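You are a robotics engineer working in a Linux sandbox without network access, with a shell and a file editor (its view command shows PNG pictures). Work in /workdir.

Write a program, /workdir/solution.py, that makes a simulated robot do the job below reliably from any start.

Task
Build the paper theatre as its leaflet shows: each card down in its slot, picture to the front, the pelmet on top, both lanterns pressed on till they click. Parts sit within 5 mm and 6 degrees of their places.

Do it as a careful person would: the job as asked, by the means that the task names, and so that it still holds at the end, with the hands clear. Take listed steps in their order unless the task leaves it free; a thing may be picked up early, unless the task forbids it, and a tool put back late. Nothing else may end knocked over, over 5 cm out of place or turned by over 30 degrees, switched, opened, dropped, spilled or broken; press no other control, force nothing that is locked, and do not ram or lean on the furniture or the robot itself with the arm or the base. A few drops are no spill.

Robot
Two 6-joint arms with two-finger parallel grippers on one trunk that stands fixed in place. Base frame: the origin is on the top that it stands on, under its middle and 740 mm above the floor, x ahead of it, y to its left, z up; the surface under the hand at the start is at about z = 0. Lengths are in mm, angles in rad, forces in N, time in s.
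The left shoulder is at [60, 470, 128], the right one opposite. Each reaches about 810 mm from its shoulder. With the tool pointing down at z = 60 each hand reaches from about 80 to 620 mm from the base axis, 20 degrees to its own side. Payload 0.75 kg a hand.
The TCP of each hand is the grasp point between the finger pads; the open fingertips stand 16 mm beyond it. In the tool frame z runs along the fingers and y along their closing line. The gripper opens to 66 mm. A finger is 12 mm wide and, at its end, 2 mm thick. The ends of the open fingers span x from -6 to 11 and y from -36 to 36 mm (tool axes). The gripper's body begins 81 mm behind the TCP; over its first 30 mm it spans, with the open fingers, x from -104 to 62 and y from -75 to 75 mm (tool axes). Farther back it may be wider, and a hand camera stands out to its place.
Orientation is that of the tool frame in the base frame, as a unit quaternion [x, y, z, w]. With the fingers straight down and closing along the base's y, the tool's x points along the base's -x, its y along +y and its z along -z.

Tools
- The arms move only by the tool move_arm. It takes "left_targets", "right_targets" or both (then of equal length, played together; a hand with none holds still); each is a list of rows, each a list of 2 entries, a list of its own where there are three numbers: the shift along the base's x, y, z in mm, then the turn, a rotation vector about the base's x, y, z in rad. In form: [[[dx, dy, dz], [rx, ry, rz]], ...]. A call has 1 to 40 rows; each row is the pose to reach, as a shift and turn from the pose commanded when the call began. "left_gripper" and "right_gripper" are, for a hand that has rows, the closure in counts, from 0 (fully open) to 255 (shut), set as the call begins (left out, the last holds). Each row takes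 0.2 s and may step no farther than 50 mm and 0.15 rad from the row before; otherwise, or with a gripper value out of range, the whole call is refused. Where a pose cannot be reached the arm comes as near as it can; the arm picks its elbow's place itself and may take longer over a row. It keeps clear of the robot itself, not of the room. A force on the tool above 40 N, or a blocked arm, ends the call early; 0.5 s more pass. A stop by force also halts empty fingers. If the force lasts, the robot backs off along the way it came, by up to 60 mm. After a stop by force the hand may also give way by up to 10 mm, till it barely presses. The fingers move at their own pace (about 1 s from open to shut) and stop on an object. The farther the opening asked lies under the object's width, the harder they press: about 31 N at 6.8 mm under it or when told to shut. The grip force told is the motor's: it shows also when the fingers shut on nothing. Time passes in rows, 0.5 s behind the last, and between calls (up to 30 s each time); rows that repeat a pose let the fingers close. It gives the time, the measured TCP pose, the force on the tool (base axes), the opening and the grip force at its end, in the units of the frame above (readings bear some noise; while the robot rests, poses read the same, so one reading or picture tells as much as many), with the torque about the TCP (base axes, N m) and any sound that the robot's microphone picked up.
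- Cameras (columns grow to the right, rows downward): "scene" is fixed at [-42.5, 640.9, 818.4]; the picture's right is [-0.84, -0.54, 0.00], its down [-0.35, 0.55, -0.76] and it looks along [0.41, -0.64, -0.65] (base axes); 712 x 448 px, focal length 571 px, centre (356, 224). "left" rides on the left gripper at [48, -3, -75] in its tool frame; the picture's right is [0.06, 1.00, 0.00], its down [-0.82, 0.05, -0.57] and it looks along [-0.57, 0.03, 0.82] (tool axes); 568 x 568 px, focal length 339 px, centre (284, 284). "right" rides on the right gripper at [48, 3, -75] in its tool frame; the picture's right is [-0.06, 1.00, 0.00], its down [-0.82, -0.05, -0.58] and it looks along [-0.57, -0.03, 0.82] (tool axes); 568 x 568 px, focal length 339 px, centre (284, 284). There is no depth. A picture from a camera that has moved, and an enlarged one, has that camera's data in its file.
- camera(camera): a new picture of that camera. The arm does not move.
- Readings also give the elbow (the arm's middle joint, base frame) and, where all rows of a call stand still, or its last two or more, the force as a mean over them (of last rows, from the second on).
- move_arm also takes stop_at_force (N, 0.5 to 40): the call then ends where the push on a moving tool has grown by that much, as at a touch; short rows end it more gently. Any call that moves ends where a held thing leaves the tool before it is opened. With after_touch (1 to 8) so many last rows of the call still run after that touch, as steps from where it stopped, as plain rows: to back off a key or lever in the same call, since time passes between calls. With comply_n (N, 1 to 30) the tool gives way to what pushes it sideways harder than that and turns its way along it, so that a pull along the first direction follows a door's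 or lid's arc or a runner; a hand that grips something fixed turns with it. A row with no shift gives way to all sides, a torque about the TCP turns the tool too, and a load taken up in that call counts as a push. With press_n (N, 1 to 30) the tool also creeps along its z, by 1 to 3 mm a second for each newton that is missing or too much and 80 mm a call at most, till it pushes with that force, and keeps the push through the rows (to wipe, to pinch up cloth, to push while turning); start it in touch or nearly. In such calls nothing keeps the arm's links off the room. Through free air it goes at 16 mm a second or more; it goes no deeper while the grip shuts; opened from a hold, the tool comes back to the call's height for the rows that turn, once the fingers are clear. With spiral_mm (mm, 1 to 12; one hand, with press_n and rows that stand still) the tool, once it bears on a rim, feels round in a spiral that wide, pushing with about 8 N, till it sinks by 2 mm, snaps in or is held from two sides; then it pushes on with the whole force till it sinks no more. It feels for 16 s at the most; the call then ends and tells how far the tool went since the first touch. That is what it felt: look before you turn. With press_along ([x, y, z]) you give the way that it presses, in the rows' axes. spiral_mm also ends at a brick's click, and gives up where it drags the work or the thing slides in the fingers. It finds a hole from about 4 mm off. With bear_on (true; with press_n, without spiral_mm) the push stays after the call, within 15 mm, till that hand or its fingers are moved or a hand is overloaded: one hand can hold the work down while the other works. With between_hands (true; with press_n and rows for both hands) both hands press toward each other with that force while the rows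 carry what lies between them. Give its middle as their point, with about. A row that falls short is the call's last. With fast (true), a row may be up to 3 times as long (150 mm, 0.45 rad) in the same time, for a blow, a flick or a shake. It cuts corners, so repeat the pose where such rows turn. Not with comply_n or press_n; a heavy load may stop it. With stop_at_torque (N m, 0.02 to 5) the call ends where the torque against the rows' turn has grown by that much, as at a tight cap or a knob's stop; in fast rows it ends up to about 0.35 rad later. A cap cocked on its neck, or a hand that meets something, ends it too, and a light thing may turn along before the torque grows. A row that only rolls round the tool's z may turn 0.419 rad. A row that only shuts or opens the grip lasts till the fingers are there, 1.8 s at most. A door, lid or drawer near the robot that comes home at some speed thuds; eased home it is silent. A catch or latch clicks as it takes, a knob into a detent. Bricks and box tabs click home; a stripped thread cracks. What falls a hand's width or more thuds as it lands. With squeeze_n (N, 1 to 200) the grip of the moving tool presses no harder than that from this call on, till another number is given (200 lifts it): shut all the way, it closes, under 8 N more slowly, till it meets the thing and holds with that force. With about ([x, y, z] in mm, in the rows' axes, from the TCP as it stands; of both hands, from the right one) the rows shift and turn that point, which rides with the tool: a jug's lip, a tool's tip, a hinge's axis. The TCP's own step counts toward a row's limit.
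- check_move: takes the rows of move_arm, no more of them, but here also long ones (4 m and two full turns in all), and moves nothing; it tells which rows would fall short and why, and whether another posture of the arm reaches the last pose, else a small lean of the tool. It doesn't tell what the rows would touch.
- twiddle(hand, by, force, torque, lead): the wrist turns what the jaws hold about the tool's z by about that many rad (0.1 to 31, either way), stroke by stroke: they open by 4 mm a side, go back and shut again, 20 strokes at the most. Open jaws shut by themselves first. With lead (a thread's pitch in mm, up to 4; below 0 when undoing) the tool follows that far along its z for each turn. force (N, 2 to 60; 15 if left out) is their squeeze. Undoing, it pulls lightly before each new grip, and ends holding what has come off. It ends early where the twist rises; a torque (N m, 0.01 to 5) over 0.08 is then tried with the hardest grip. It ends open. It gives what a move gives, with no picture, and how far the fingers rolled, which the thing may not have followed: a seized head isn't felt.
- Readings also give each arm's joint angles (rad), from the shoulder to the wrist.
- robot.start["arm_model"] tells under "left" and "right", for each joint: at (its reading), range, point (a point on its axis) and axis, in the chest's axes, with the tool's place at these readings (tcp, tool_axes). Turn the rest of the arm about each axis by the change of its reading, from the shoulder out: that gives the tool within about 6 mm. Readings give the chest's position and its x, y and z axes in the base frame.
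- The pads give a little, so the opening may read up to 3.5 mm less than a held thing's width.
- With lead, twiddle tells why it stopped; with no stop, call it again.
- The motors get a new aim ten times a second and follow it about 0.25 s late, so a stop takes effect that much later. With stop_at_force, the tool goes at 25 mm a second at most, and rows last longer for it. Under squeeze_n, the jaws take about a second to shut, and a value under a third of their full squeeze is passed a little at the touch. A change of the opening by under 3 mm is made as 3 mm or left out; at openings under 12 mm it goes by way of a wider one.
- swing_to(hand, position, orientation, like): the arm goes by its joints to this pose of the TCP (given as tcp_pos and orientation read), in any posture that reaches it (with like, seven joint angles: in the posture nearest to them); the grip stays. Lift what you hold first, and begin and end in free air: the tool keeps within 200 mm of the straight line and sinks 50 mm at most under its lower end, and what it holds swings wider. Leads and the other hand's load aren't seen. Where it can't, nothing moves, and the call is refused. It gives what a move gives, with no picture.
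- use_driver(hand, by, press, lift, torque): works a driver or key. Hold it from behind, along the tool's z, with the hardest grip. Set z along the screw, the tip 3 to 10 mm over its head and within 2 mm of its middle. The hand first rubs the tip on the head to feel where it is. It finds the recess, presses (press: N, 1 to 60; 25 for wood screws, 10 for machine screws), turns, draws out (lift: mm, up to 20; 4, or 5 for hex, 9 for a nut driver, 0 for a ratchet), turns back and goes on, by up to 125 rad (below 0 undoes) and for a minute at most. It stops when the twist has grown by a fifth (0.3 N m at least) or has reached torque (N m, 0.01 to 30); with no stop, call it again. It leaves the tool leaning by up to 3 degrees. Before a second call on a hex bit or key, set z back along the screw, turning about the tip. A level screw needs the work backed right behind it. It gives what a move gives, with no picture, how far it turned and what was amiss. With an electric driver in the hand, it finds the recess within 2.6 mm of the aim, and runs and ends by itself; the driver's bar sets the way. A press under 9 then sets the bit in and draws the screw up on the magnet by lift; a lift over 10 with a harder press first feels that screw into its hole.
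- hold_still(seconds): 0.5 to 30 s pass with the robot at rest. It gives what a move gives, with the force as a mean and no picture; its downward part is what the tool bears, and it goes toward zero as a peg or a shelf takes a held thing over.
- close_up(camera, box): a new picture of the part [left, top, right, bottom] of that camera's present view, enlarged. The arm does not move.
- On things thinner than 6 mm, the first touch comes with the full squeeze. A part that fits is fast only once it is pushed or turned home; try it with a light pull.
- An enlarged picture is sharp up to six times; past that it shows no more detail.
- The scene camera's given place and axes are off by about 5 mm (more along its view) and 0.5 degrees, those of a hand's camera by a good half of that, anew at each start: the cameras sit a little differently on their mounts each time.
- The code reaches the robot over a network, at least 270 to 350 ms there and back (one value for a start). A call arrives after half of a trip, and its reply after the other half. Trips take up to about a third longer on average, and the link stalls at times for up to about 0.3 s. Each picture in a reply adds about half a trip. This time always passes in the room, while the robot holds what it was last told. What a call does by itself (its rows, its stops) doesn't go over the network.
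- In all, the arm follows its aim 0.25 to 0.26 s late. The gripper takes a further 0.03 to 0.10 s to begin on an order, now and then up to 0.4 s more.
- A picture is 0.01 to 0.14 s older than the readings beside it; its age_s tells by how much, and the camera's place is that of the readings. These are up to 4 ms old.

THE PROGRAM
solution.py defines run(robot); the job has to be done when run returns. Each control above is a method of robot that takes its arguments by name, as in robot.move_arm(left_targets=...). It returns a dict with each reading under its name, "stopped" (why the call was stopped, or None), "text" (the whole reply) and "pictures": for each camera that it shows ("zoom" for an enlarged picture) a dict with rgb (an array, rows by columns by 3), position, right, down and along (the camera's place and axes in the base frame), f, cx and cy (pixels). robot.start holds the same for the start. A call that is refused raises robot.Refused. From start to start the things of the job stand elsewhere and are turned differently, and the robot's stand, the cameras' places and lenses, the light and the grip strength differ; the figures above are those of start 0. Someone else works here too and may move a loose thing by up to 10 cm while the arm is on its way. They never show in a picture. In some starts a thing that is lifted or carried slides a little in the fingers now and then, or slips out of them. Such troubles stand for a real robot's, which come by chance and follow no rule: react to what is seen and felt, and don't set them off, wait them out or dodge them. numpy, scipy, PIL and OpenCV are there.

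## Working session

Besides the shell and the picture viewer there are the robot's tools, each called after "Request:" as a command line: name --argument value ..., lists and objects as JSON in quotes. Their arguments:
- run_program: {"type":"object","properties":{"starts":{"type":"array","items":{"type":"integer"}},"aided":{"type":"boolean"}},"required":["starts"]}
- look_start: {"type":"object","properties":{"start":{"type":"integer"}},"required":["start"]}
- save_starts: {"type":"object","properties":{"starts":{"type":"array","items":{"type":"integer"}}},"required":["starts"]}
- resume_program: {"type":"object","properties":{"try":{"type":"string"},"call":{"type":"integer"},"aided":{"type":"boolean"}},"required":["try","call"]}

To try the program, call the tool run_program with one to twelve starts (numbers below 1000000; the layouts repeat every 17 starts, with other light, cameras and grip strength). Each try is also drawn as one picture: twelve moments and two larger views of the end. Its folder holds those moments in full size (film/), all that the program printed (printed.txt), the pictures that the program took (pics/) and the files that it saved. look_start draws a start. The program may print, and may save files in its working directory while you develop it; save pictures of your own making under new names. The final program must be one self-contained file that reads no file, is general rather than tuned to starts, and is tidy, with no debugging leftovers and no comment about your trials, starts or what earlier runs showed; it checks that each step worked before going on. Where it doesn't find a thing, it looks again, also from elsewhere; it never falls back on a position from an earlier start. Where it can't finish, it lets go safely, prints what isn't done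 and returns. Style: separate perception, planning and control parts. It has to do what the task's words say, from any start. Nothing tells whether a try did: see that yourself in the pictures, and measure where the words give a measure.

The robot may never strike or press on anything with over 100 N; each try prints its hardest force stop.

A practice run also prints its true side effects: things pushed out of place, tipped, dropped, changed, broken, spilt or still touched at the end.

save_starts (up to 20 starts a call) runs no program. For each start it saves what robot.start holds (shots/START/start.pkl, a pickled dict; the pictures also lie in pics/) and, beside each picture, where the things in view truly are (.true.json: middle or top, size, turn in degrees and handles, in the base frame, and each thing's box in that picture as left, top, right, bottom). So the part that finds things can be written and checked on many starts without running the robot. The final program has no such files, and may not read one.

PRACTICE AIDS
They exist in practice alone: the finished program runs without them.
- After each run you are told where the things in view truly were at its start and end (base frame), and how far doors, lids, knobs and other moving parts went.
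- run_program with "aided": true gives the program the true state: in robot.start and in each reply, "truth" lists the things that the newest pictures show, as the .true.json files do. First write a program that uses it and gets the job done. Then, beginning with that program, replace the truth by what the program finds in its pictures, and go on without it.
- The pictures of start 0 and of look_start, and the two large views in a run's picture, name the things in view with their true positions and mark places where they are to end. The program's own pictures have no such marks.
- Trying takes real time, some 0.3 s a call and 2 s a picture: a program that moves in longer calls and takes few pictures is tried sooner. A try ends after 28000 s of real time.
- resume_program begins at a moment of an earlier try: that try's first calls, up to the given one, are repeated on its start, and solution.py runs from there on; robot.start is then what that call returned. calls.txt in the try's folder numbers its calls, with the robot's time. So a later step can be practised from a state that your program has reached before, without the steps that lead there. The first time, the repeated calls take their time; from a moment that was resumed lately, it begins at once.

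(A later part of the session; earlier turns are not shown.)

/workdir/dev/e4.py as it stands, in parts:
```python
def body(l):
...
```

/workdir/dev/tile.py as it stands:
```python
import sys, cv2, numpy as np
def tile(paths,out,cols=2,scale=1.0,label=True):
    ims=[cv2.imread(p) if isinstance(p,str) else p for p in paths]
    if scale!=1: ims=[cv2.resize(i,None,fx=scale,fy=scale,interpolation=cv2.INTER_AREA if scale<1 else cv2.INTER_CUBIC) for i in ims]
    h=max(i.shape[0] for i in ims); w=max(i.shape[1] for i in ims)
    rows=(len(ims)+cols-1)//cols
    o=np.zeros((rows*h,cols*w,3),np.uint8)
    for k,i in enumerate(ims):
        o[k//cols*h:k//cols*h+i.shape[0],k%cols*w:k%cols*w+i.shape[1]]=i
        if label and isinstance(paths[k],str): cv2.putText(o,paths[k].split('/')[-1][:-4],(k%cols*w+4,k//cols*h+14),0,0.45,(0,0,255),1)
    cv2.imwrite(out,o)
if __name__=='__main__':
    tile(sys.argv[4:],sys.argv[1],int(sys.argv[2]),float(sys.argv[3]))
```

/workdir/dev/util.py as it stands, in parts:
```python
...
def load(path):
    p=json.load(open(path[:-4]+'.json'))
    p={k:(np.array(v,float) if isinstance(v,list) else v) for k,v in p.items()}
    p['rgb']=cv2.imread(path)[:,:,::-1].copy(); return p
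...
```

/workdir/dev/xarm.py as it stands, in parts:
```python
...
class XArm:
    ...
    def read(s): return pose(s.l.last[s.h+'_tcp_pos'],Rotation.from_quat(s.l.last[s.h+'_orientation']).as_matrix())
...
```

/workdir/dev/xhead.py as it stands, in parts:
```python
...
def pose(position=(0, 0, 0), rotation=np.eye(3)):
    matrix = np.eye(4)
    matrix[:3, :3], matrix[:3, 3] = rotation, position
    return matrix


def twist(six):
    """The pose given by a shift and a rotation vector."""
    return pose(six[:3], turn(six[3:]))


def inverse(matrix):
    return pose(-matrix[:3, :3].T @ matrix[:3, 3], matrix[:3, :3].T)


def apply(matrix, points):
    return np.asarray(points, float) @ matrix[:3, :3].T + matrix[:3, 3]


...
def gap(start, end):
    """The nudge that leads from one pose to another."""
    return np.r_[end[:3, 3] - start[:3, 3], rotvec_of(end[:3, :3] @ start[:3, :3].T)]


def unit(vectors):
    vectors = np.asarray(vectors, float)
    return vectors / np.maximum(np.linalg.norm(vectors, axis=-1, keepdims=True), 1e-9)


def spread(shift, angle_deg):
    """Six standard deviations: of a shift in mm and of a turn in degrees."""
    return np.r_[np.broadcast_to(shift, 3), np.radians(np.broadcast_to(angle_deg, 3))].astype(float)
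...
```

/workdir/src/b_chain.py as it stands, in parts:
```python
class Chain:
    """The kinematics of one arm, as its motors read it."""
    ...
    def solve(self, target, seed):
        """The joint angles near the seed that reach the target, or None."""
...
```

View /workdir/view/cards.png

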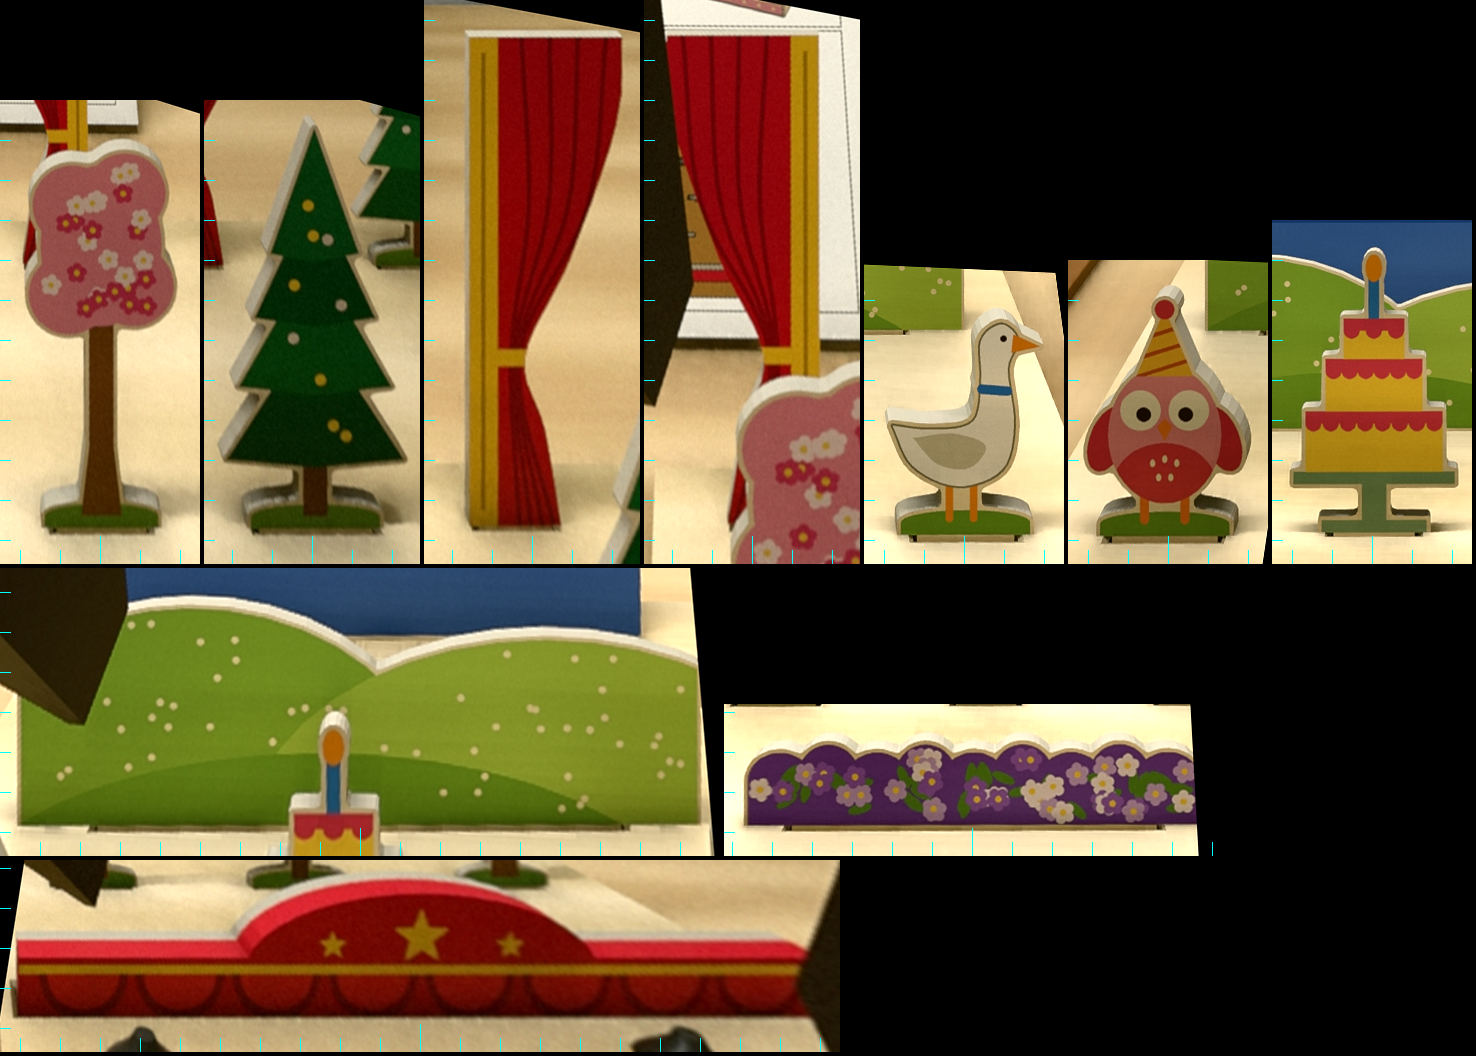

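```bash
cd /workdir && P=runs/008_start12/pics && python3 dev/tile.py view/a.png 4 0.7 $P/039_right.png $P/044_right.png $P/046_right.png $P/051_right.png $P/076_left.png $P/081_left.png $P/084_left.png $P/089_left.png && python3 - <<'E'
import pickle,numpy as np
s=pickle.load(open('shots/12/start.pkl','rb'))
print(s.keys()); 
for k,v in s['arm_model']['right'].items(): print(k,v)
print({k:(v if k!='rgb' else v.shape) for k,v in s['pictures']['right'].items()})
E
```

```text
dict_keys(['stopped', 'text', 'clock', 'left_tcp_pos', 'left_orientation', 'left_contact_force', 'left_moment', 'left_gripper_width', 'left_gripper_force', 'left_joint angles', 'left_elbow', 'right_tcp_pos', 'right_orientation', 'right_contact_force', 'right_moment', 'right_gripper_width', 'right_gripper_force', 'right_joint angles', 'right_elbow', 'chest position', 'chest axes', 'pictures', 'arm_model'])
at [0.25011, -0.06161, 0.0, 1.48894, -0.00105, 1.72508, 0.24731]
range [[-3.05433, 3.05433], [-1.81514, 1.22173], [0.0, 0.0], [0.03491, 3.10669], [-3.05433, 3.05433], [-1.8326, 2.19911], [-3.05433, 3.05433]]
point [[60.0, -470.0, -48.0], [60.0, -470.0, 0.0], [60.0, -470.0, 0.0], [99.7, -459.9, 303.1], [291.5, -410.9, 331.7], [387.4, -386.4, 346.0], [386.3, -386.8, 241.3]]
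axis [[0.0, 0.0, 1.0], [-0.2475, 0.9689, 0.0], [0.0, 0.0, 0.0], [-0.2475, 0.9689, 0.0], [0.959, 0.2449, 0.1429], [-0.2473, 0.9689, -0.0011], [-0.0103, -0.0038, -0.9999]]
slides [False, False, False, False, False, False, False]
tcp [385.4, -387.1, 146.3]
tool_axes [[-1.0, -0.0018, 0.0095], [-0.0018, 1.0, -0.0038], [-0.0095, -0.0038, -0.9999]]
{'position': array([ 337.9, -383. ,  349.9]), 'right': array([ 0.0581,  0.9983, -0.0026]), 'down': array([ 0.8217, -0.0463,  0.5681]), 'along': array([ 0.5669, -0.0352, -0.823 ]), 'f': 339.4, 'cx': 284.0, 'cy': 284.0, 'age_s': 0.03, 'rgb': (568, 568, 3)}
```

View /workdir/view/a.png

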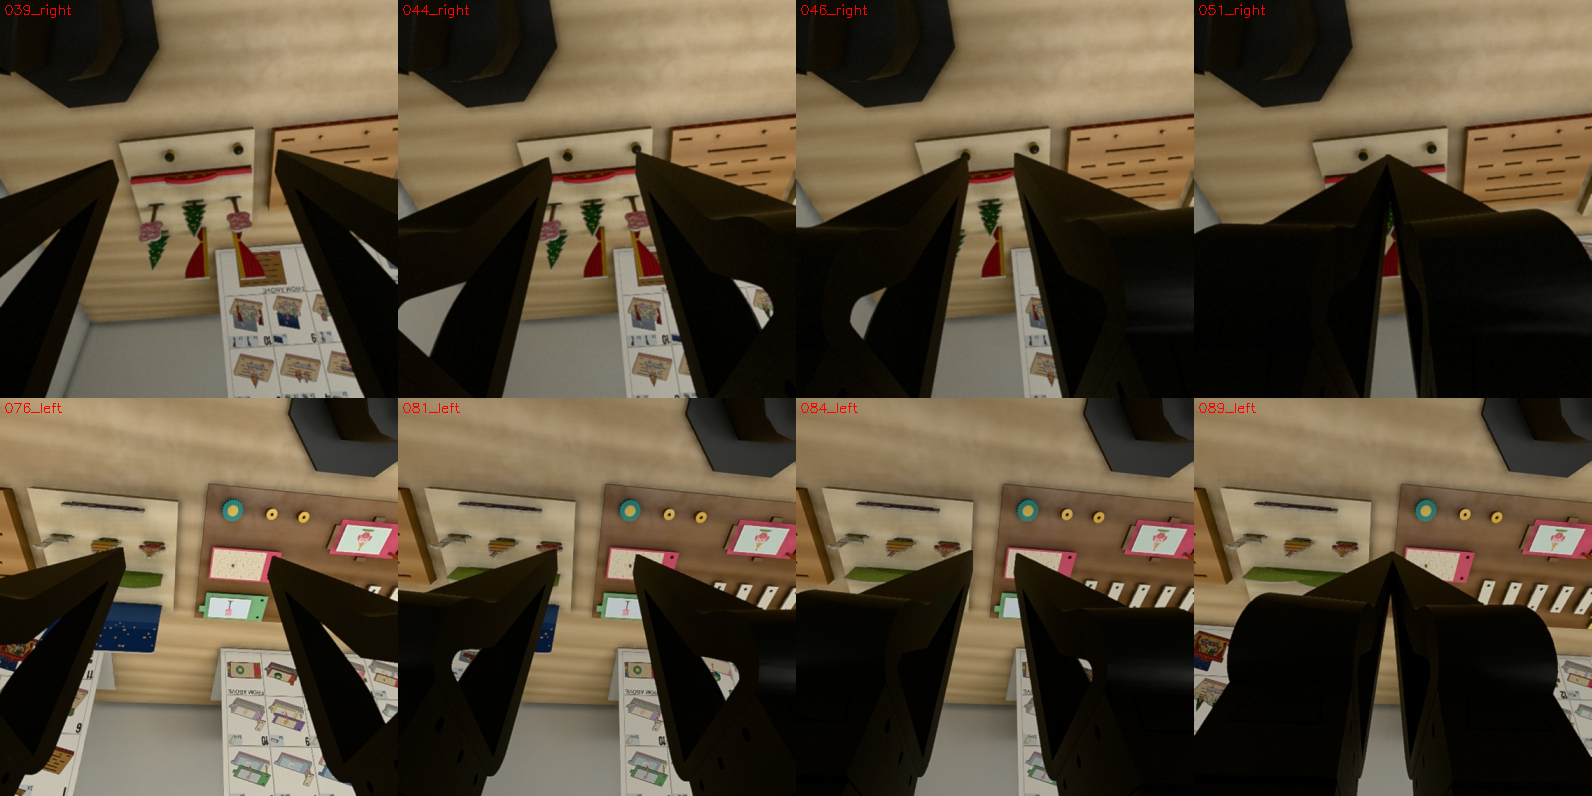

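```bash
cd /workdir && ls runs/004_start12/pics/*.png | tr '\n' ' '; P=runs/008_start12/pics; python3 dev/tile.py view/a.png 3 0.9 $P/003_right.png $P/016_right.png $P/028_right.png $P/056_left.png $P/065_left.png $P/072_left.png
```

```text
runs/004_start12/pics/000_left.png runs/004_start12/pics/000_right.png runs/004_start12/pics/000_scene.png runs/004_start12/pics/005_right.png runs/004_start12/pics/008_right.png runs/004_start12/pics/009_zoom.png runs/004_start12/pics/010_zoom.png runs/004_start12/pics/011_zoom.png runs/004_start12/pics/013_zoom.png runs/004_start12/pics/016_right.png runs/004_start12/pics/019_right.png runs/004_start12/pics/023_right.png runs/004_start12/pics/024_scene.png runs/004_start12/pics/027_right.png runs/004_start12/pics/056_right.png runs/004_start12/pics/084_right.png runs/004_start12/pics/112_right.png runs/004_start12/pics/115_right.png 
```

View /workdir/view/a.png

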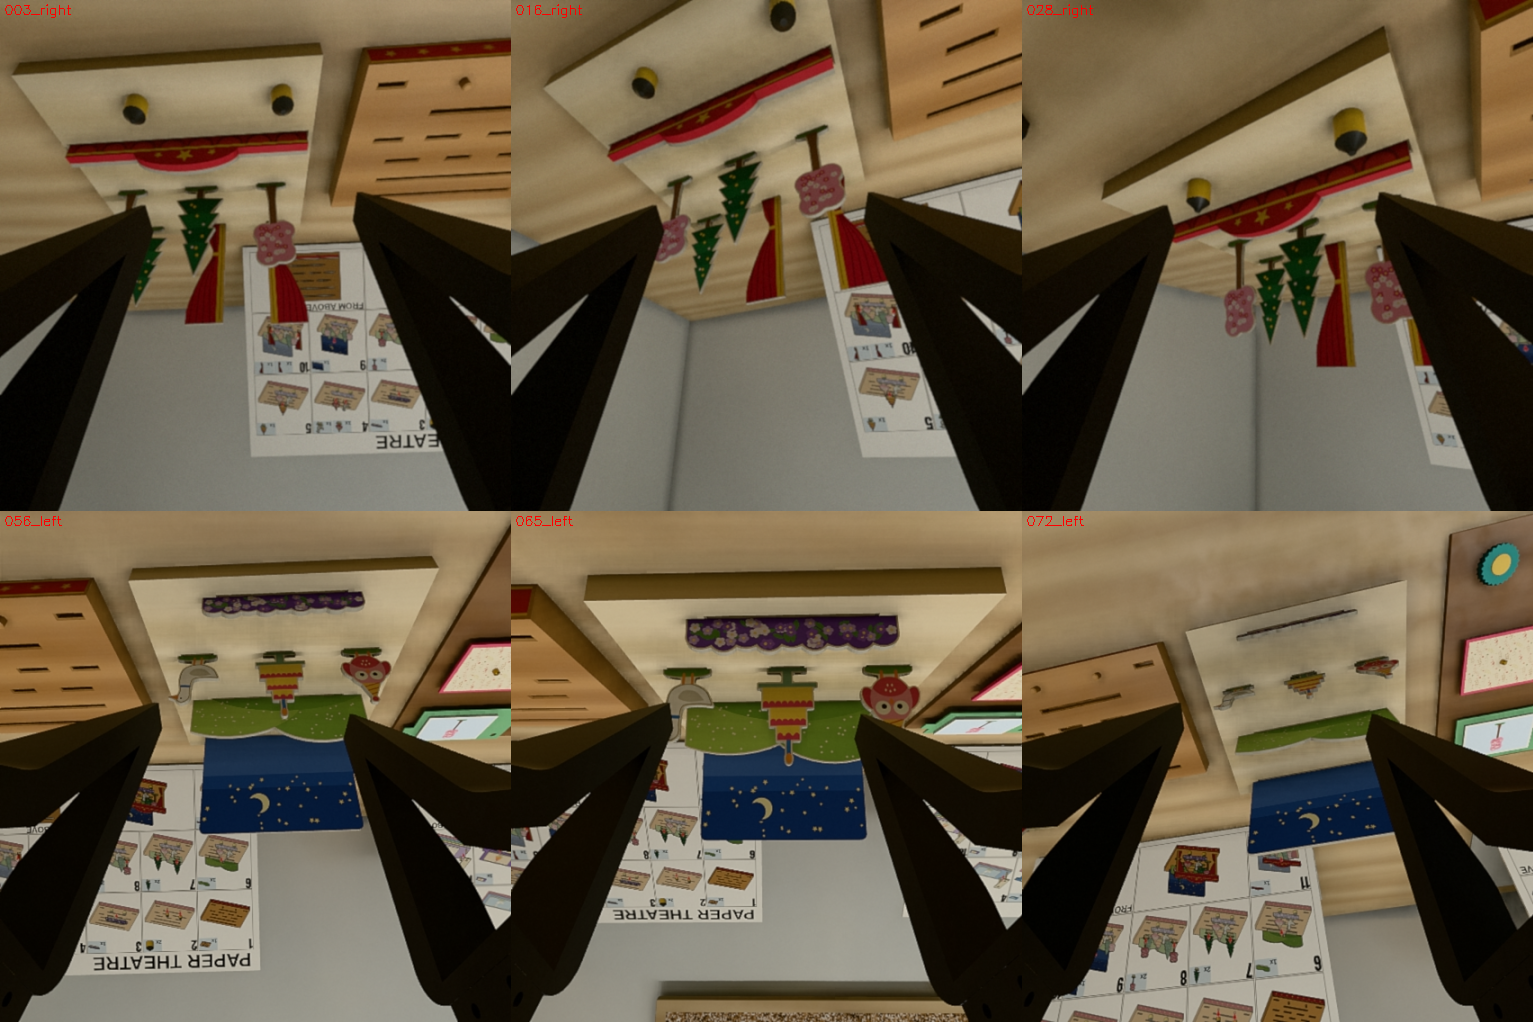

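```bash
cd /workdir && cat > src/0_head.py <<'E'
"""Builds the paper theatre: lanterns, cards and pelmet, in the order of its leaflet."""
import itertools
from dataclasses import dataclass, field

import cv2
import numpy as np
from scipy.optimize import least_squares
from scipy.spatial import ConvexHull
from scipy.spatial.transform import Rotation
E
cat > src/c_solid.py <<'E'
class Solid:
    """A convex body."""

    def __init__(self, corners):
        hull = ConvexHull(np.asarray(corners, float))
        self.planes = np.unique(hull.equations.round(3), axis=0)

    def distances(self, points):
        return (points @ self.planes[:, :3].T + self.planes[:, 3]).max(-1)

    def hides(self, eye, points, margin):
        """Whether the body, grown by the margin, stands between the eye and each point."""
        room = margin - self.planes[:, :3] @ eye - self.planes[:, 3]
        rate = (points - eye) @ self.planes[:, :3].T
        crossing = room / np.where(np.abs(rate) < 1e-9, 1e-9, rate)
        enters = np.where(rate < 0, crossing, 0).max(1)
        leaves = np.where(rate >= 0, crossing, 1).min(1)
        return np.maximum(enters, 0) < np.minimum(leaves, 1)


def box(x, y, z):
    return np.array(list(itertools.product(x, y, z)), float)


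@dataclass
class Edges:
    """Points on edges, with the edges' directions. Seen from outside, the darker side lies to the left."""
    points: np.ndarray
    along: np.ndarray
    floor: np.ndarray

    @staticmethod
    def of(lines, step, floor=0.0):
        """Samples polylines. The floor is the share of the bright side's tone under which all counts as dark."""
        points, along = [], []
        for line in lines:
            line = np.asarray(line, float)
            for start, end in zip(line, line[1:]):
                count = max(1, round(np.linalg.norm(end - start) / step))
                points += [start + (end - start) * (i + 0.5) / count for i in range(count)]
                along += [unit(end - start)] * count
        return Edges(np.array(points), np.array(along), np.full(len(points), floor))

    def __add__(self, other):
        return Edges(np.r_[self.points, other.points], np.r_[self.along, other.along], np.r_[self.floor, other.floor])

    def __getitem__(self, chosen):
        return Edges(self.points[chosen], self.along[chosen], self.floor[chosen])

    def __len__(self):
        return len(self.points)

    def moved(self, matrix):
        return Edges(apply(matrix, self.points), self.along @ matrix[:3, :3].T, self.floor)
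E
cat > src/e_vision.py <<'E'
# ======================================================================================================
# Perception: fitting known outlines to pictures
# ======================================================================================================

BARE_CARD = np.array([1.0, 0.83, 0.6], np.float32)   # the colour of unpainted card; any paint is darker in a channel
DIRECTIONS = 16


class View:
    """A picture and the pose of the camera that took it."""

    def __init__(self, picture, camera):
        self.rgb = picture['rgb'].astype(np.float32)
        self.tone = (cv2.GaussianBlur(self.rgb, (0, 0), 0.7) / BARE_CARD).min(2)
        self.focal, self.centre = picture['f'], np.array([picture['cx'], picture['cy']])
        self.size = np.array(self.tone.shape[::-1])
        self.camera = camera
        self.maps = {}

    def pixels(self, local):
        """Where points of the camera's frame appear."""
        return self.centre + self.focal * local[..., :2] / np.maximum(local[..., 2:], 1.0)

    def project(self, points):
        return self.pixels(apply(inverse(self.camera), points))

    def point_at(self, pixel, height):
        """The point at this height that a pixel shows."""
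        ray = self.camera[:3, :3] @ np.r_[(pixel - self.centre) / self.focal, 1]
        return self.camera[:3, 3] + ray * (height - self.camera[2, 3]) / ray[2]

    def holds(self, pixels, border=4):
        return ((pixels > border) & (pixels < self.size - border)).all(-1)

    def trace(self, edges, relative):
        """The pixels of edges that have this pose in the camera's frame, and the normals toward their bright side."""
        pixels = self.pixels(apply(relative, edges.points))
        along = unit(self.pixels(apply(relative, edges.points + 0.1 * edges.along)) - pixels)
        return pixels, along[:, ::-1] * [-1, 1]

    def edge_maps(self, shrink):
        """For each direction, how much the shrunk picture brightens that way, smeared a little."""
        if shrink not in self.maps:
            tone = cv2.resize(self.tone, None, fx=1 / shrink, fy=1 / shrink, interpolation=cv2.INTER_AREA)
            down, right = np.gradient(tone) / (cv2.dilate(tone, np.ones((5, 5))) + 25)
            self.maps[shrink] = []
            for angle in np.arange(DIRECTIONS) * 2 * np.pi / DIRECTIONS:
                cos, sin = np.cos(angle), np.sin(angle)
                rise = (right * cos + down * sin - 0.7 * np.abs(down * cos - right * sin) - 0.01) / 0.06
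                self.maps[shrink].append(cv2.GaussianBlur(np.clip(rise, 0, 1).astype(np.float32), (0, 0), 1.0))
        return self.maps[shrink]

    def search(self, outlines, reach, shrink=1):
        """Slides each traced outline over the picture. Gives for each its best score and shift."""
        reach = int(np.ceil(reach / shrink))
        side = 2 * reach + 1
        maps = [np.pad(edge_map, side) for edge_map in self.edge_maps(shrink)]
        found = []
        for pixels, normals in outlines:
            inside = self.holds(pixels, (1 - reach) * shrink)
            corners = np.floor(pixels[inside] / shrink).astype(int) + side - reach
            turns = np.round(np.arctan2(*normals[inside].T[::-1]) * DIRECTIONS / (2 * np.pi)).astype(int)
            scores = np.zeros((side, side), np.float32)
            for (column, row), direction in zip(corners, turns % DIRECTIONS):
                scores += maps[direction][row:row + side, column:column + side]
            row, column = np.unravel_index(scores.argmax(), scores.shape)
            found.append((scores[row, column] / max(len(pixels), 1), (np.array([column, row]) - reach) * shrink))
        return found

    def snap(self, pixels, normals, floor, radius):
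        """How far along each normal the picture's own edge lies, and whether there is one."""
        offsets = np.arange(-2 * radius - 2, 2 * radius + 2.01, 0.25)
        probes = pixels[:, None] + offsets[:, None] * normals[:, None] - 0.5
        sideways = (normals[:, ::-1] * [1, -1])[:, None]
        profile = sum(cv2.remap(self.tone, (probes + k * sideways).astype(np.float32), None, cv2.INTER_CUBIC,
                                borderMode=cv2.BORDER_REPLICATE) for k in (-1, 0, 1)) / 3
        bright = profile.max(1, keepdims=True)
        profile = np.maximum(profile, floor[:, None] * bright) / (bright + 15)
        rise, offsets = np.maximum(profile[:, 8:] - profile[:, :-8], 0), offsets[4:-4]
        peak = (rise * np.exp(-0.5 * (offsets / radius) ** 2)).argmax(1)
        weight = rise ** 2 * (np.abs(offsets - offsets[peak][:, None]) <= 1.6) + 1e-12
        return (weight * offsets).sum(1) / weight.sum(1), rise[np.arange(len(peak)), peak] > 0.07


@dataclass
class Sight:
    """Edges in a view. `place` maps the unknowns to the edges' pose in the camera's frame."""
    view: View
    edges: Edges
    place: object

    def trace(self, unknowns):
        return self.view.trace(self.edges, self.place(unknowns))

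    def pixels(self, unknowns):
        return self.view.pixels(apply(self.place(unknowns), self.edges.points))


@dataclass
class Fit:
    unknowns: np.ndarray
    doubt: np.ndarray    # the covariance of the unknowns
    shares: list         # for each sight, the share of its points that lie on an edge of the picture


def descend(misses, unknowns, spreads, noise):
    """A few robust Gauss-Newton steps, with a prior about zero."""
    for _ in range(4):
        miss = misses(unknowns)
        slopes = np.array([misses(unknowns + step) - miss for step in np.diag(spreads * 1e-3)]).T * 1e3
        weight = 1 / (noise ** 2 + miss ** 2)
        doubt = np.linalg.inv(slopes.T @ (weight[:, None] * slopes) + np.eye(len(spreads)))
        unknowns = unknowns - spreads * (doubt @ (slopes.T @ (weight * miss) + unknowns / spreads))
    return unknowns, doubt * np.outer(spreads, spreads)


def refine(sights, spreads, unknowns=None, radius=4.0):
    """Draws the edges onto those of the pictures, from about this many pixels away."""
    spreads = np.asarray(spreads, float)
    unknowns = np.zeros(len(spreads)) if unknowns is None else unknowns
    for radius in np.r_[np.geomspace(radius, 1.5, 5), 1.5]:
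        targets = []
        for sight in sights:
            pixels, normals = sight.trace(unknowns)
            offsets, strong = sight.view.snap(pixels, normals, sight.edges.floor, radius)
            targets.append((pixels + offsets[:, None] * normals, normals, strong & sight.view.holds(pixels)))

        def misses(values):
            return [((sight.pixels(values) - pixels) * normals).sum(1)[used]
                    for sight, (pixels, normals, used) in zip(sights, targets)]

        unknowns, doubt = descend(lambda values: np.concatenate(misses(values)), unknowns, spreads, radius / 2.5)
    shares = [(np.abs(miss) < 1.5).sum() / max(sight.view.holds(sight.pixels(unknowns)).sum(), 1)
              for sight, miss in zip(sights, misses(unknowns))]
    return Fit(unknowns, doubt, shares)


def locate(sight, spreads, guesses, reach, shrink=1, tries=1):
    """Searches round each guess of the unknowns, within this many pixels, and refines the most promising."""
    spreads, fits = np.asarray(spreads, float), []
    found = sight.view.search([sight.trace(guess) for guess in guesses], reach, shrink)
    for index in np.argsort([-score for score, _ in found])[:tries]:
        guess = np.asarray(guesses[index], float)
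        targets = sight.pixels(guess) + found[index][1]
        step, _ = descend(lambda values: (sight.pixels(guess + values) - targets).ravel(),
                          np.zeros(len(spreads)), spreads, 2.0 * reach)
        fits.append(refine([sight], spreads, guess + step, 2.5 * shrink + 1.5))
    return max(fits, key=lambda fit: fit.shares[0] * sight.view.holds(sight.pixels(fit.unknowns)).sum())
E
cat > dev/lib.py <<'E'
import glob, pickle, sys, json, os
sys.path.insert(0,'/workdir/dev')
for _f in sorted(glob.glob('/workdir/src/*.py')): exec(compile(open(_f).read(),_f,'exec'))
from tile import tile
np.set_printoptions(precision=2,suppress=True,linewidth=170)
def told(p): return pose(p['position'],Rotation.from_matrix(np.c_[p['right'],p['down'],p['along']]).as_matrix())
def reading(last,h): return pose(last[h+'_tcp_pos'],Rotation.from_quat(last[h+'_orientation']).as_matrix())
def draw(view,px,k=1,col=(0,255,0),im=None,gain=1.3):
    if im is None: im=cv2.resize(np.clip(view.rgb*gain,0,255).astype(np.uint8)[:,:,::-1],None,fx=k,fy=k,interpolation=cv2.INTER_CUBIC).copy()
    for u,v in px:
        if abs(u)<5000 and abs(v)<5000: cv2.circle(im,(int((u*k-.5)*16),int((v*k-.5)*16)),14,col,-1,cv2.LINE_AA,4)
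    return im
def show(im,name='view/a.png'): cv2.imwrite(name,im[:,:,::-1])
E
cat > dev/f1.py <<'E'
exec(open('dev/lib.py').read())
G=[]  # groups of (told mount, [(view,width)])
for s in range(17):
    st=pickle.load(open(f'shots/{s}/start.pkl','rb'))
    for h in('left','right'):
        p=st['pictures'][h]; G.append((f'{s}{h}',inverse(reading(st,h))@told(p),[(View(p,None),st[h+'_gripper_width'])]))
D=pickle.load(open('runs/008_start12/log.pkl','rb'))['log']
for h in('left','right'):
    L=[l for l in D if l['tag']=='fing' and l['k']['camera']==h]
    print([l['last'][h+'_gripper_width'] for l in L])
    G.append(('run'+h,inverse(reading(L[0]['last'],h))@told(L[0]['pictures'][h]),[(View(l['pictures'][h],None),l['last'][h+'_gripper_width']) for l in L if l['last'][h+'_gripper_width']>10]))
pickle.dump([(n,m,[(dict(rgb=v.rgb.astype(np.uint8),f=v.focal,cx=v.centre[0],cy=v.centre[1]),w) for v,w in vs]) for n,m,vs in G],open('dev/fing.pkl','wb'))
for h in('left','right'):
    M=[m for n,m,_ in G if n.endswith(h)]; d=np.array([gap(M[0],m) for m in M]); print(h,M[0][:3,3]+d[:,:3].mean(0),d[:,:3].std(0),np.degrees(d[:,3:].std(0)),[round(vs[0][0].focal) for n,m,vs in G if n.endswith(h)])
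ims=[]
for n,m,vs in G[-2:]:
  for v,w in vs[:4:3]:
    E=Edges.of([[(6,w/2+2,16),(27,w/2+20,-42)],[(6,w/2,16),(-6,w/2,16),(-29,w/2+3,-50)]],2)
    ims.append(draw(v,v.pixels(apply(inverse(m),np.r_[E.points,E.points*[1,-1,1]])),1,gain=2.5))
tile(ims,'view/a.png',2,1.2)
E
python3 dev/f1.py
```

```text
[65.9, 50.0, 35.0, 19.0, 6.0, 0.0, 65.9]
[65.9, 50.0, 35.0, 19.0, 6.0, 0.0, 65.9]
left [ 47.49  -2.79 -75.18] [0.44 0.39 0.18] [0.06 0.09 0.06] [339, 339, 339, 339, 339, 339, 339, 339, 339, 339, 339, 339, 339, 339, 339, 339, 339, 339]
right [ 47.44   2.87 -75.19] [0.72 0.85 0.18] [0.09 0.07 0.06] [339, 339, 339, 339, 339, 339, 339, 339, 339, 339, 339, 339, 339, 339, 339, 339, 339, 339]
```

View /workdir/view/a.png

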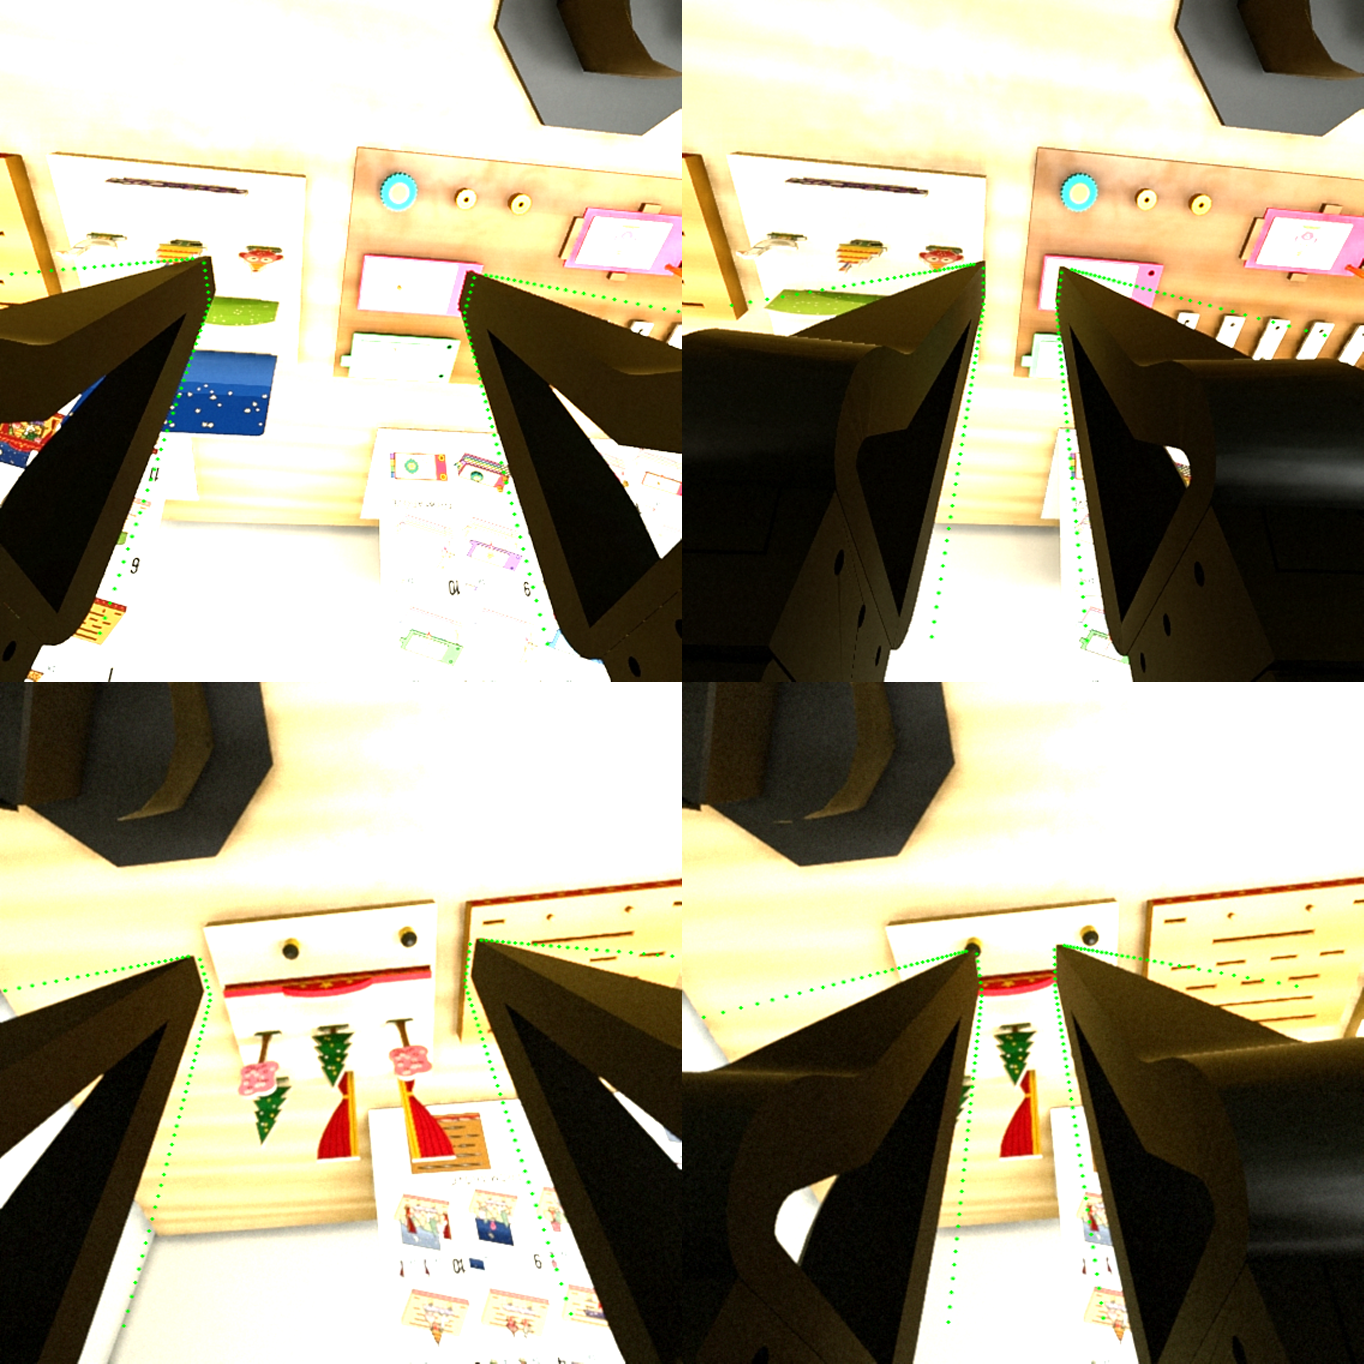

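```bash
cd /workdir && cat > dev/f2.py <<'E'
exec(open('dev/lib.py').read())
G=[(n,m,[(View(p,None),w) for p,w in vs]) for n,m,vs in pickle.load(open('dev/fing.pkl','rb'))]
def lines(a):
    return [[(a[0],a[1],-12),(a[2],a[3],14.5)],[(4.5,a[4],a[5]),(-4,a[6],a[7])],[(a[8],a[9],14),(a[10],a[11],-40)]]
def fe(a,w,n=(14,6,24)):
    P,A=[],[]
    for l,k in zip(lines(a),n):
        l=np.array(l)+[0,w/2,0]; t=((np.arange(k)+.5)/k)[:,None]; P.append(l[0]+(l[1]-l[0])*t); A.append(np.tile(unit(l[1]-l[0]),(k,1)))
    P,A=np.vstack(P),np.vstack(A)
    return Edges(np.r_[P,P*[1,-1,1]],np.r_[A,-A*[1,-1,1]],np.zeros(2*len(P)))
a=np.array([13.5,11.5,6,2.5,0,16,0,16,-6,0,-26,6.5]); a0=a.copy()
xs=[np.zeros(6) for g in G]; SP=spread(2.5,.4)
for it,(rad,groups) in enumerate([(16,[34,35]),(6,[34,35]),(3,[34,35]),(6,range(36)),(3,range(36)),(2,range(36))]):
    T={}
    for g in groups:
        n,m,vs=G[g]
        S=[Sight(v,fe(a,w),lambda x,m=m:inverse(m@twist(x))) for v,w in vs]
        if it>=3: f=refine(S,SP,None,14); xs[g]=f.unknowns
        T[g]=[]
        for s in S:
            p,nn=s.trace(xs[g]); o,ok=s.view.snap(p,nn,s.edges.floor,rad); T[g].append((p+o[:,None]*nn,nn,ok&s.view.holds(p)))
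    groups=list(groups)
    def res(z,prior=True):
        r=[]; cache={}
        for i,g in enumerate(groups):
            n,m,vs=G[g]; M=inverse(m@twist(z[12+6*i:18+6*i]))
            for (v,w),(q,nn,ok) in zip(vs,T[g]):
                if w not in cache: cache[w]=fe(z[:12],w)
                p,n2=v.trace(cache[w],M); r.append(((p-q)*n2).sum(1)*ok)
        if not prior: return np.array(r)
        r=np.concatenate(r)/.3; r=np.sign(r)*np.sqrt(np.log1p(r*r))
        return np.r_[r,(z[:12]-a0)/5,(z[12:].reshape(-1,6)/SP).ravel()]
    z=least_squares(res,np.r_[a,np.concatenate([xs[g] for g in groups])],x_scale='jac',max_nfev=12).x
    a=z[:12]
    for i,g in enumerate(groups): xs[g]=z[12+6*i:18+6*i]
    r=res(z,False); print(it,a,np.median(np.abs(r[r!=0])).round(3),flush=True)
print(np.median(r,0))
X6=np.array(xs)*np.r_[1,1,1,[57.3]*3]; print(X6[-2:],X6.mean(0),X6.std(0))
pickle.dump((a,xs),open('dev/fing2.pkl','wb'))
for g in(34,35):
    n,m,vs=G[g]
    for v,w in vs:
        f=refine([Sight(v,fe(a,w),lambda x,m=m:inverse(m@twist(x)))],SP,None,14); print(w,f.unknowns*np.r_[1,1,1,[57.3]*3],np.sqrt(np.diag(f.doubt))*np.r_[1,1,1,[57.3]*3],f.shares)
ims=[]
for g in(34,35):
  n,m,vs=G[g]
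  for v,w in vs[:4:3]: ims.append(draw(v,v.pixels(apply(inverse(m@twist(xs[g])),fe(a,w).points)),1,gain=2.5))
tile(ims,'view/a.png',2,1.2)
E
time python3 dev/f2.py
```

```text
0 [ 12.3   14.65   7.1    2.78  -5.68 -19.36   1.47  26.61  -4.59   0.36 -24.25   5.79] 0.12
1 [ 11.78  14.73   6.57   2.8   -1.39  26.56  -1.81   6.39  -5.18   0.37 -24.73   5.79] 0.1
2 [ 12.35  14.48   7.15   2.53  -0.46  26.04   0.23  12.34  -4.27   0.31 -23.84   5.73] 0.095
3 [ 13.31  13.8    7.94   2.44   0.17  17.81   0.11  12.75  -2.83   0.21 -22.43   5.63] 0.077
4 [ 13.36  13.66   7.91   2.53   0.04  16.16   0.16  15.14  -2.82   0.21 -22.41   5.63] 0.075
5 [ 13.37  13.6    7.92   2.52   0.05  16.     0.06  15.7   -2.83   0.21 -22.4    5.62] 0.068
[-0.04 -0.03 -0.01 -0.01 -0.02 -0.01  0.04 -0.01 -0.02  0.02 -0.01  0.04  0.01 -0.    0.08 -0.02 -0.07 -0.1   0.06  2.08  0.04  0.02  0.03  0.02  0.02 -0.   -0.    0.02
  0.02 -0.01  0.01 -0.01  0.    0.03 -0.03  0.01  0.02  0.    0.01 -0.01 -0.    0.02  0.01  0.02  0.01  0.01  0.03 -0.   -0.02 -0.   -0.01 -0.01 -0.   -0.01 -0.02  0.
  0.01 -0.01  0.12  0.   -0.03 -0.12  0.03  2.11 -0.    0.   -0.01 -0.02  0.    0.01  0.01  0.   -0.01 -0.01 -0.   -0.01 -0.   -0.   -0.03  0.02  0.01  0.02  0.01  0.02
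 -0.01  0.01  0.01  0.01]
[[ 0.    0.84 -7.63  0.14  0.13 -0.07]
 [ 0.74 -1.75  2.47  0.06 -0.47  0.1 ]] [ 0.17  0.01  0.02 -0.01  0.04 -0.08] [1.55 1.68 3.63 0.21 0.33 0.23]
65.9 [-0.02  0.71 -7.55  0.07  0.14 -0.06] [0.23 0.23 0.11 0.13 0.12 0.04] [np.float64(0.9545454545454546)]
50.0 [-0.06  0.79 -7.65  0.11  0.16 -0.1 ] [0.25 0.26 0.14 0.15 0.13 0.06] [np.float64(0.9545454545454546)]
35.0 [-0.29  0.87 -7.57  0.17  0.29 -0.18] [0.29 0.29 0.2  0.17 0.16 0.08] [np.float64(0.9090909090909091)]
19.0 [-0.46  0.97 -7.37  0.29  0.39 -0.24] [0.42 0.34 0.35 0.19 0.23 0.14] [np.float64(1.0)]
65.9 [-0.    0.73 -7.56  0.08  0.13 -0.05] [0.23 0.23 0.11 0.13 0.12 0.04] [np.float64(0.9545454545454546)]
65.9 [ 0.75 -1.77  2.47  0.04 -0.47  0.1 ] [0.19 0.17 0.09 0.11 0.11 0.04] [np.float64(0.9886363636363636)]
50.0 [ 0.79 -1.72  2.32  0.05 -0.49  0.14] [0.2  0.2  0.12 0.13 0.12 0.05] [np.float64(0.9886363636363636)]
35.0 [ 0.92 -1.67  2.5   0.13 -0.59  0.16] [0.24 0.23 0.17 0.15 0.14 0.08] [np.float64(0.9772727272727273)]
19.0 [ 0.8  -1.5   2.62  0.28 -0.53  0.12] [0.37 0.28 0.32 0.17 0.22 0.14] [np.float64(0.9545454545454546)]
65.9 [ 0.77 -1.76  2.47  0.04 -0.48  0.1 ] [0.19 0.17 0.09 0.11 0.11 0.04] [np.float64(0.9886363636363636)]
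real	0m26.066s
user	0m34.141s
sys	0m0.252s
```

```bash
cd /workdir
cat dev/e2.py dev/an4.py; cat > dev/c1.py <<'E'
exec(open('dev/lib.py').read())
SLOTS=dict(sky=(60,0,150),hills=(36,0,130),f1=(12,50,28),f2=(12,-50,28),cake=(12,0,20),b1=(-12,70,22),b2=(-12,-70,22),goose=(-12,25,24),owl=(-12,-25,26),flower=(-36,0,90),c1=(-60,83,18),c2=(-60,-83,18))
def rim(x,y,l):
    a,b=2.9,l/2
    return [[(x+a,y-b,0),(x+a,y+b,0)],[(x+1.5,y+b+1.8,0),(x-1.5,y+b+1.8,0)],[(x-a,y+b,0),(x-a,y-b,0)],[(x-1.5,y-b-1.8,0),(x+1.5,y-b-1.8,0)]]
R=[rim(*s) for s in SLOTS.values()]
RIMS=Edges.of([l for r in R for l in r[::2]],6,.55)+Edges.of([l for r in R for l in r[1::2]],1.5,.55)
FL=[[(13.4,13.6,-12),(7.9,2.5,14.5)],[(6,0.05,16),(-1.5,0.05,15.8)],[(-2.83,0.21,14),(-22.4,5.62,-40)]]
def fe(w):
    L=[np.array(l)+[0,w/2,0] for l in FL]; return Edges.of(L+[l[::-1]*[1,-1,1] for l in L],2)
import time
OUT={}
for run,S in(('005_start12',[299,-110,22]),('005_start10',None)):
    D=pickle.load(open(f'runs/{run}/log.pkl','rb')); st=D['start']
    if S is None:
        t=[t for t in json.load(open('shots/10/pics/000_scene.true.json'))['things'] if t['name']=='cake card'][0]['centre']; S=[t[0]+15,t[1]-238,22]
    for h in('right','left'):
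        ch=Chain(st['arm_model'][h],pose([0,0,128.])); m0=inverse(reading(st,h))@told(st['pictures'][h])
        L=[l for l in D['log'] if l['name']=='camera' and l['k']['camera']==h]
        f=refine([Sight(View(l['pictures'][h],None),fe(l['last'][h+'_gripper_width']),lambda x:inverse(m0@twist(x))) for l in L[:3]],spread([2,2,4],.3),None,14)
        mount=m0@twist(f.unknowns); rows=[]
        for l in L:
            v=View(l['pictures'][h],told(l['pictures'][h])@twist(f.unknowns)); t0=time.time()
            q=ch.solve(told(l['pictures'][h])@inverse(m0),np.array(l['last'][h+'_joint angles'])[ch.moving])
            g=locate(Sight(v,RIMS,lambda x:inverse(v.camera@twist(x))@pose(S)),spread(10,4),[np.r_[0,0,dz,0,0,r] for dz in(-12,0,12) for r in np.radians(np.arange(-7.5,7.6,1.5))],70,1)
            if g.shares[0]>.5: rows.append((q,v.camera@twist(g.unknowns),g.doubt))
            print(round(g.shares[0],2),end=' ')
        print(run,h,time.time()-t0,np.sqrt(np.diag(g.doubt))*np.r_[1,1,1,[57.3]*3])
        OUT[run,h]=(ch,m0,mount,rows)
pickle.dump(OUT,open('dev/c1.pkl','wb'))
E
time python3 dev/c1.py
```

```text
def body(l):
    rng=np.random.default_rng(1)
    t={x['name']:np.array(x['centre']) for x in l.r.start['truth']}
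    S=t['red pelmet']+[15,238,-5]
    R,L=l.arms['right'],l.arms['left']
    R.go(pose([300,-420,330],tool(180))); L.go(pose([300,300,300],tool(180)))
    for a,sg in((R,-1),(L,1)):
        n=0
        for k in range(200):
            side=rng.choice([180,180+sg*-45,sg*90,sg*90,sg*90,-sg*135]) if 0 else [180,sg*135,sg*90,sg*90,sg*45][min(4,n//4)]
            T=pose(S+[rng.uniform(-70,40),sg*rng.uniform(-30,70),rng.uniform(130,220)],tool(side+rng.uniform(-10,10),-sg*rng.uniform(-5,35),rng.uniform(-10,10)))
            q=a.ch.solve(T,a.q())
            if q is None or q[2]<0.35 or abs(q[5])>2.8 or abs(q[3])>1.5 or q[4]<0.3: continue
            c=T@a.mount; d=apply(inverse(c),S)
            if not(-0.75<d[1]/d[2]<0.0 and abs(d[0]/d[2])<0.5): continue
            a.go(T,tag='big'); l.cam(a.h,'cal'); n+=1
            if n%4==1:
                for j in range(8):
                    dq=rng.choice([-1,1],6)*rng.uniform(0.02,0.03,6)*[1,1,1,1.5,1.5,1.5]
                    a.go(a.ch.forward(q+dq*(1 if j%2 else -1)),hold=2,tag='fric')
                    if j in(2,5): l.cam(a.h,'cal')
            if n>=20: break
        print(a.h,n)
        a.go(pose([300,sg*400,330],tool(180)))
import sys; sys.path.insert(0,'dev')
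from fit0 import *
exec(open('src/b_chain.py').read())
np.set_printoptions(precision=2,suppress=True,linewidth=170)
out=pickle.load(open('dev/cal.pkl','rb'))
def grav(ch,q):
    T,P,A=ch.walk(q)
    # unit masses at the tool, the wrist and the elbow
    ms=[(apply(T,[-10,0,-110]),0.9,6),(P[4]*.6+P[2]*.4,0.7,3),(P[2]*.7+P[1]*.3,0.8,2)]
    return np.array([sum(m*9.81*np.cross(c-P[j],-Z)@A[j]/1000 for c,m,n in ms if j<n) for j in range(6)])
for key,(rows,cal,chd) in out.items():
    ch=Chain.__new__(Chain); ch.__dict__=chd
    cal=[c for c in cal if c[4]>100 and c[5]<0.4]
    G=[grav(ch,c[0]) for c in cal]
    for name,use in(('off+mount',[1,1,0,0,0]),('+flex',[1,1,1,0,0]),('+base',[1,1,1,1,0]),('+lash',[1,1,1,1,1])):
        m=np.repeat(use,6)
        def res(x,full=False):
            x=x*m; r=[]
            for (q,T,cp,cam,n,e,sg),g in zip(cal,G):
                Tt=nudged(np.eye(4),x[18:24])@ch.forward(q+x[:6]+x[12:18]*g+x[24:]*sg)
                mount=inverse(ch.forward(q))@cp
                meas=cam@inverse(twist(x[6:12]))@inverse(mount)
                r.append(gap(Tt,meas))
            r=np.array(r)
            if full: return r
            return np.r_[(r/spread(.3,.1)).ravel(),x/np.r_[[.1]*6,spread(4,1),[.05]*6,spread(5,1),[.02]*6]]
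        s=least_squares(res,np.zeros(30),loss='soft_l1'); r=res(s.x,True); x=s.x*m
        print(key,len(cal),name,'mad',1.48*np.median(np.abs(r[:,:3]),0),1.48*np.degrees(np.median(np.abs(r[:,3:]),0)),'max',np.abs(r[:,:3]).max().round(1))
        if name in('+flex','+lash'): print('    off',np.degrees(x[:6]),'mount',x[6:9],np.degrees(x[9:12]),'flex',np.degrees(x[12:18]),'\n    base',x[18:21],np.degrees(x[21:24]),'lash',np.degrees(x[24:]))
    e=np.array([gap(c[1],c[3]@inverse(c[2])@c[1]) for c in cal]); print('  raw',e[:,:3].mean(0),e[:,:3].std(0),np.degrees(e[:,3:].mean(0)),np.degrees(e[:,3:].std(0)))
0.95 0.89 0.87 1.0 1.0 1.0 0.97 0.98 0.88 1.0 0.97 0.99 1.0 1.0 1.0 1.0 0.99 1.0 1.0 1.0 1.0 1.0 1.0 1.0 1.0 1.0 1.0 1.0 1.0 1.0 005_start12 right 0.0944509506225586 [0.83 0.82 0.44 0.22 0.17 0.13]
0.98 0.96 0.95 0.99 0.96 0.99 1.0 1.0 1.0 1.0 0.89 0.99 1.0 0.98 1.0 0.99 0.96 1.0 0.88 0.93 0.97 1.0 1.0 1.0 0.98 0.97 0.98 0.95 0.99 0.98 005_start12 left 0.08968496322631836 [0.67 0.75 0.32 0.17 0.13 0.16]
0.92 0.84 0.84 1.0 1.0 1.0 0.99 0.99 0.9 1.0 0.96 0.95 1.0 1.0 1.0 1.0 0.98 1.0 0.97 0.94 1.0 1.0 1.0 1.0 1.0 1.0 1.0 1.0 0.97 1.0 005_start10 right 0.08512210845947266 [0.63 0.65 0.39 0.18 0.13 0.1 ]
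0.92 0.99 0.93 1.0 1.0 0.86 1.0 1.0 1.0 0.98 0.99 0.92 1.0 1.0 0.99 0.99 1.0 0.88 1.0 1.0 1.0 0.98 1.0 1.0 0.98 1.0 0.97 1.0 0.99 1.0 005_start10 left 0.09567785263061523 [1.12 1.41 0.37 0.26 0.18 0.16]
real	0m14.279s
user	0m12.786s
sys	0m1.635s
```

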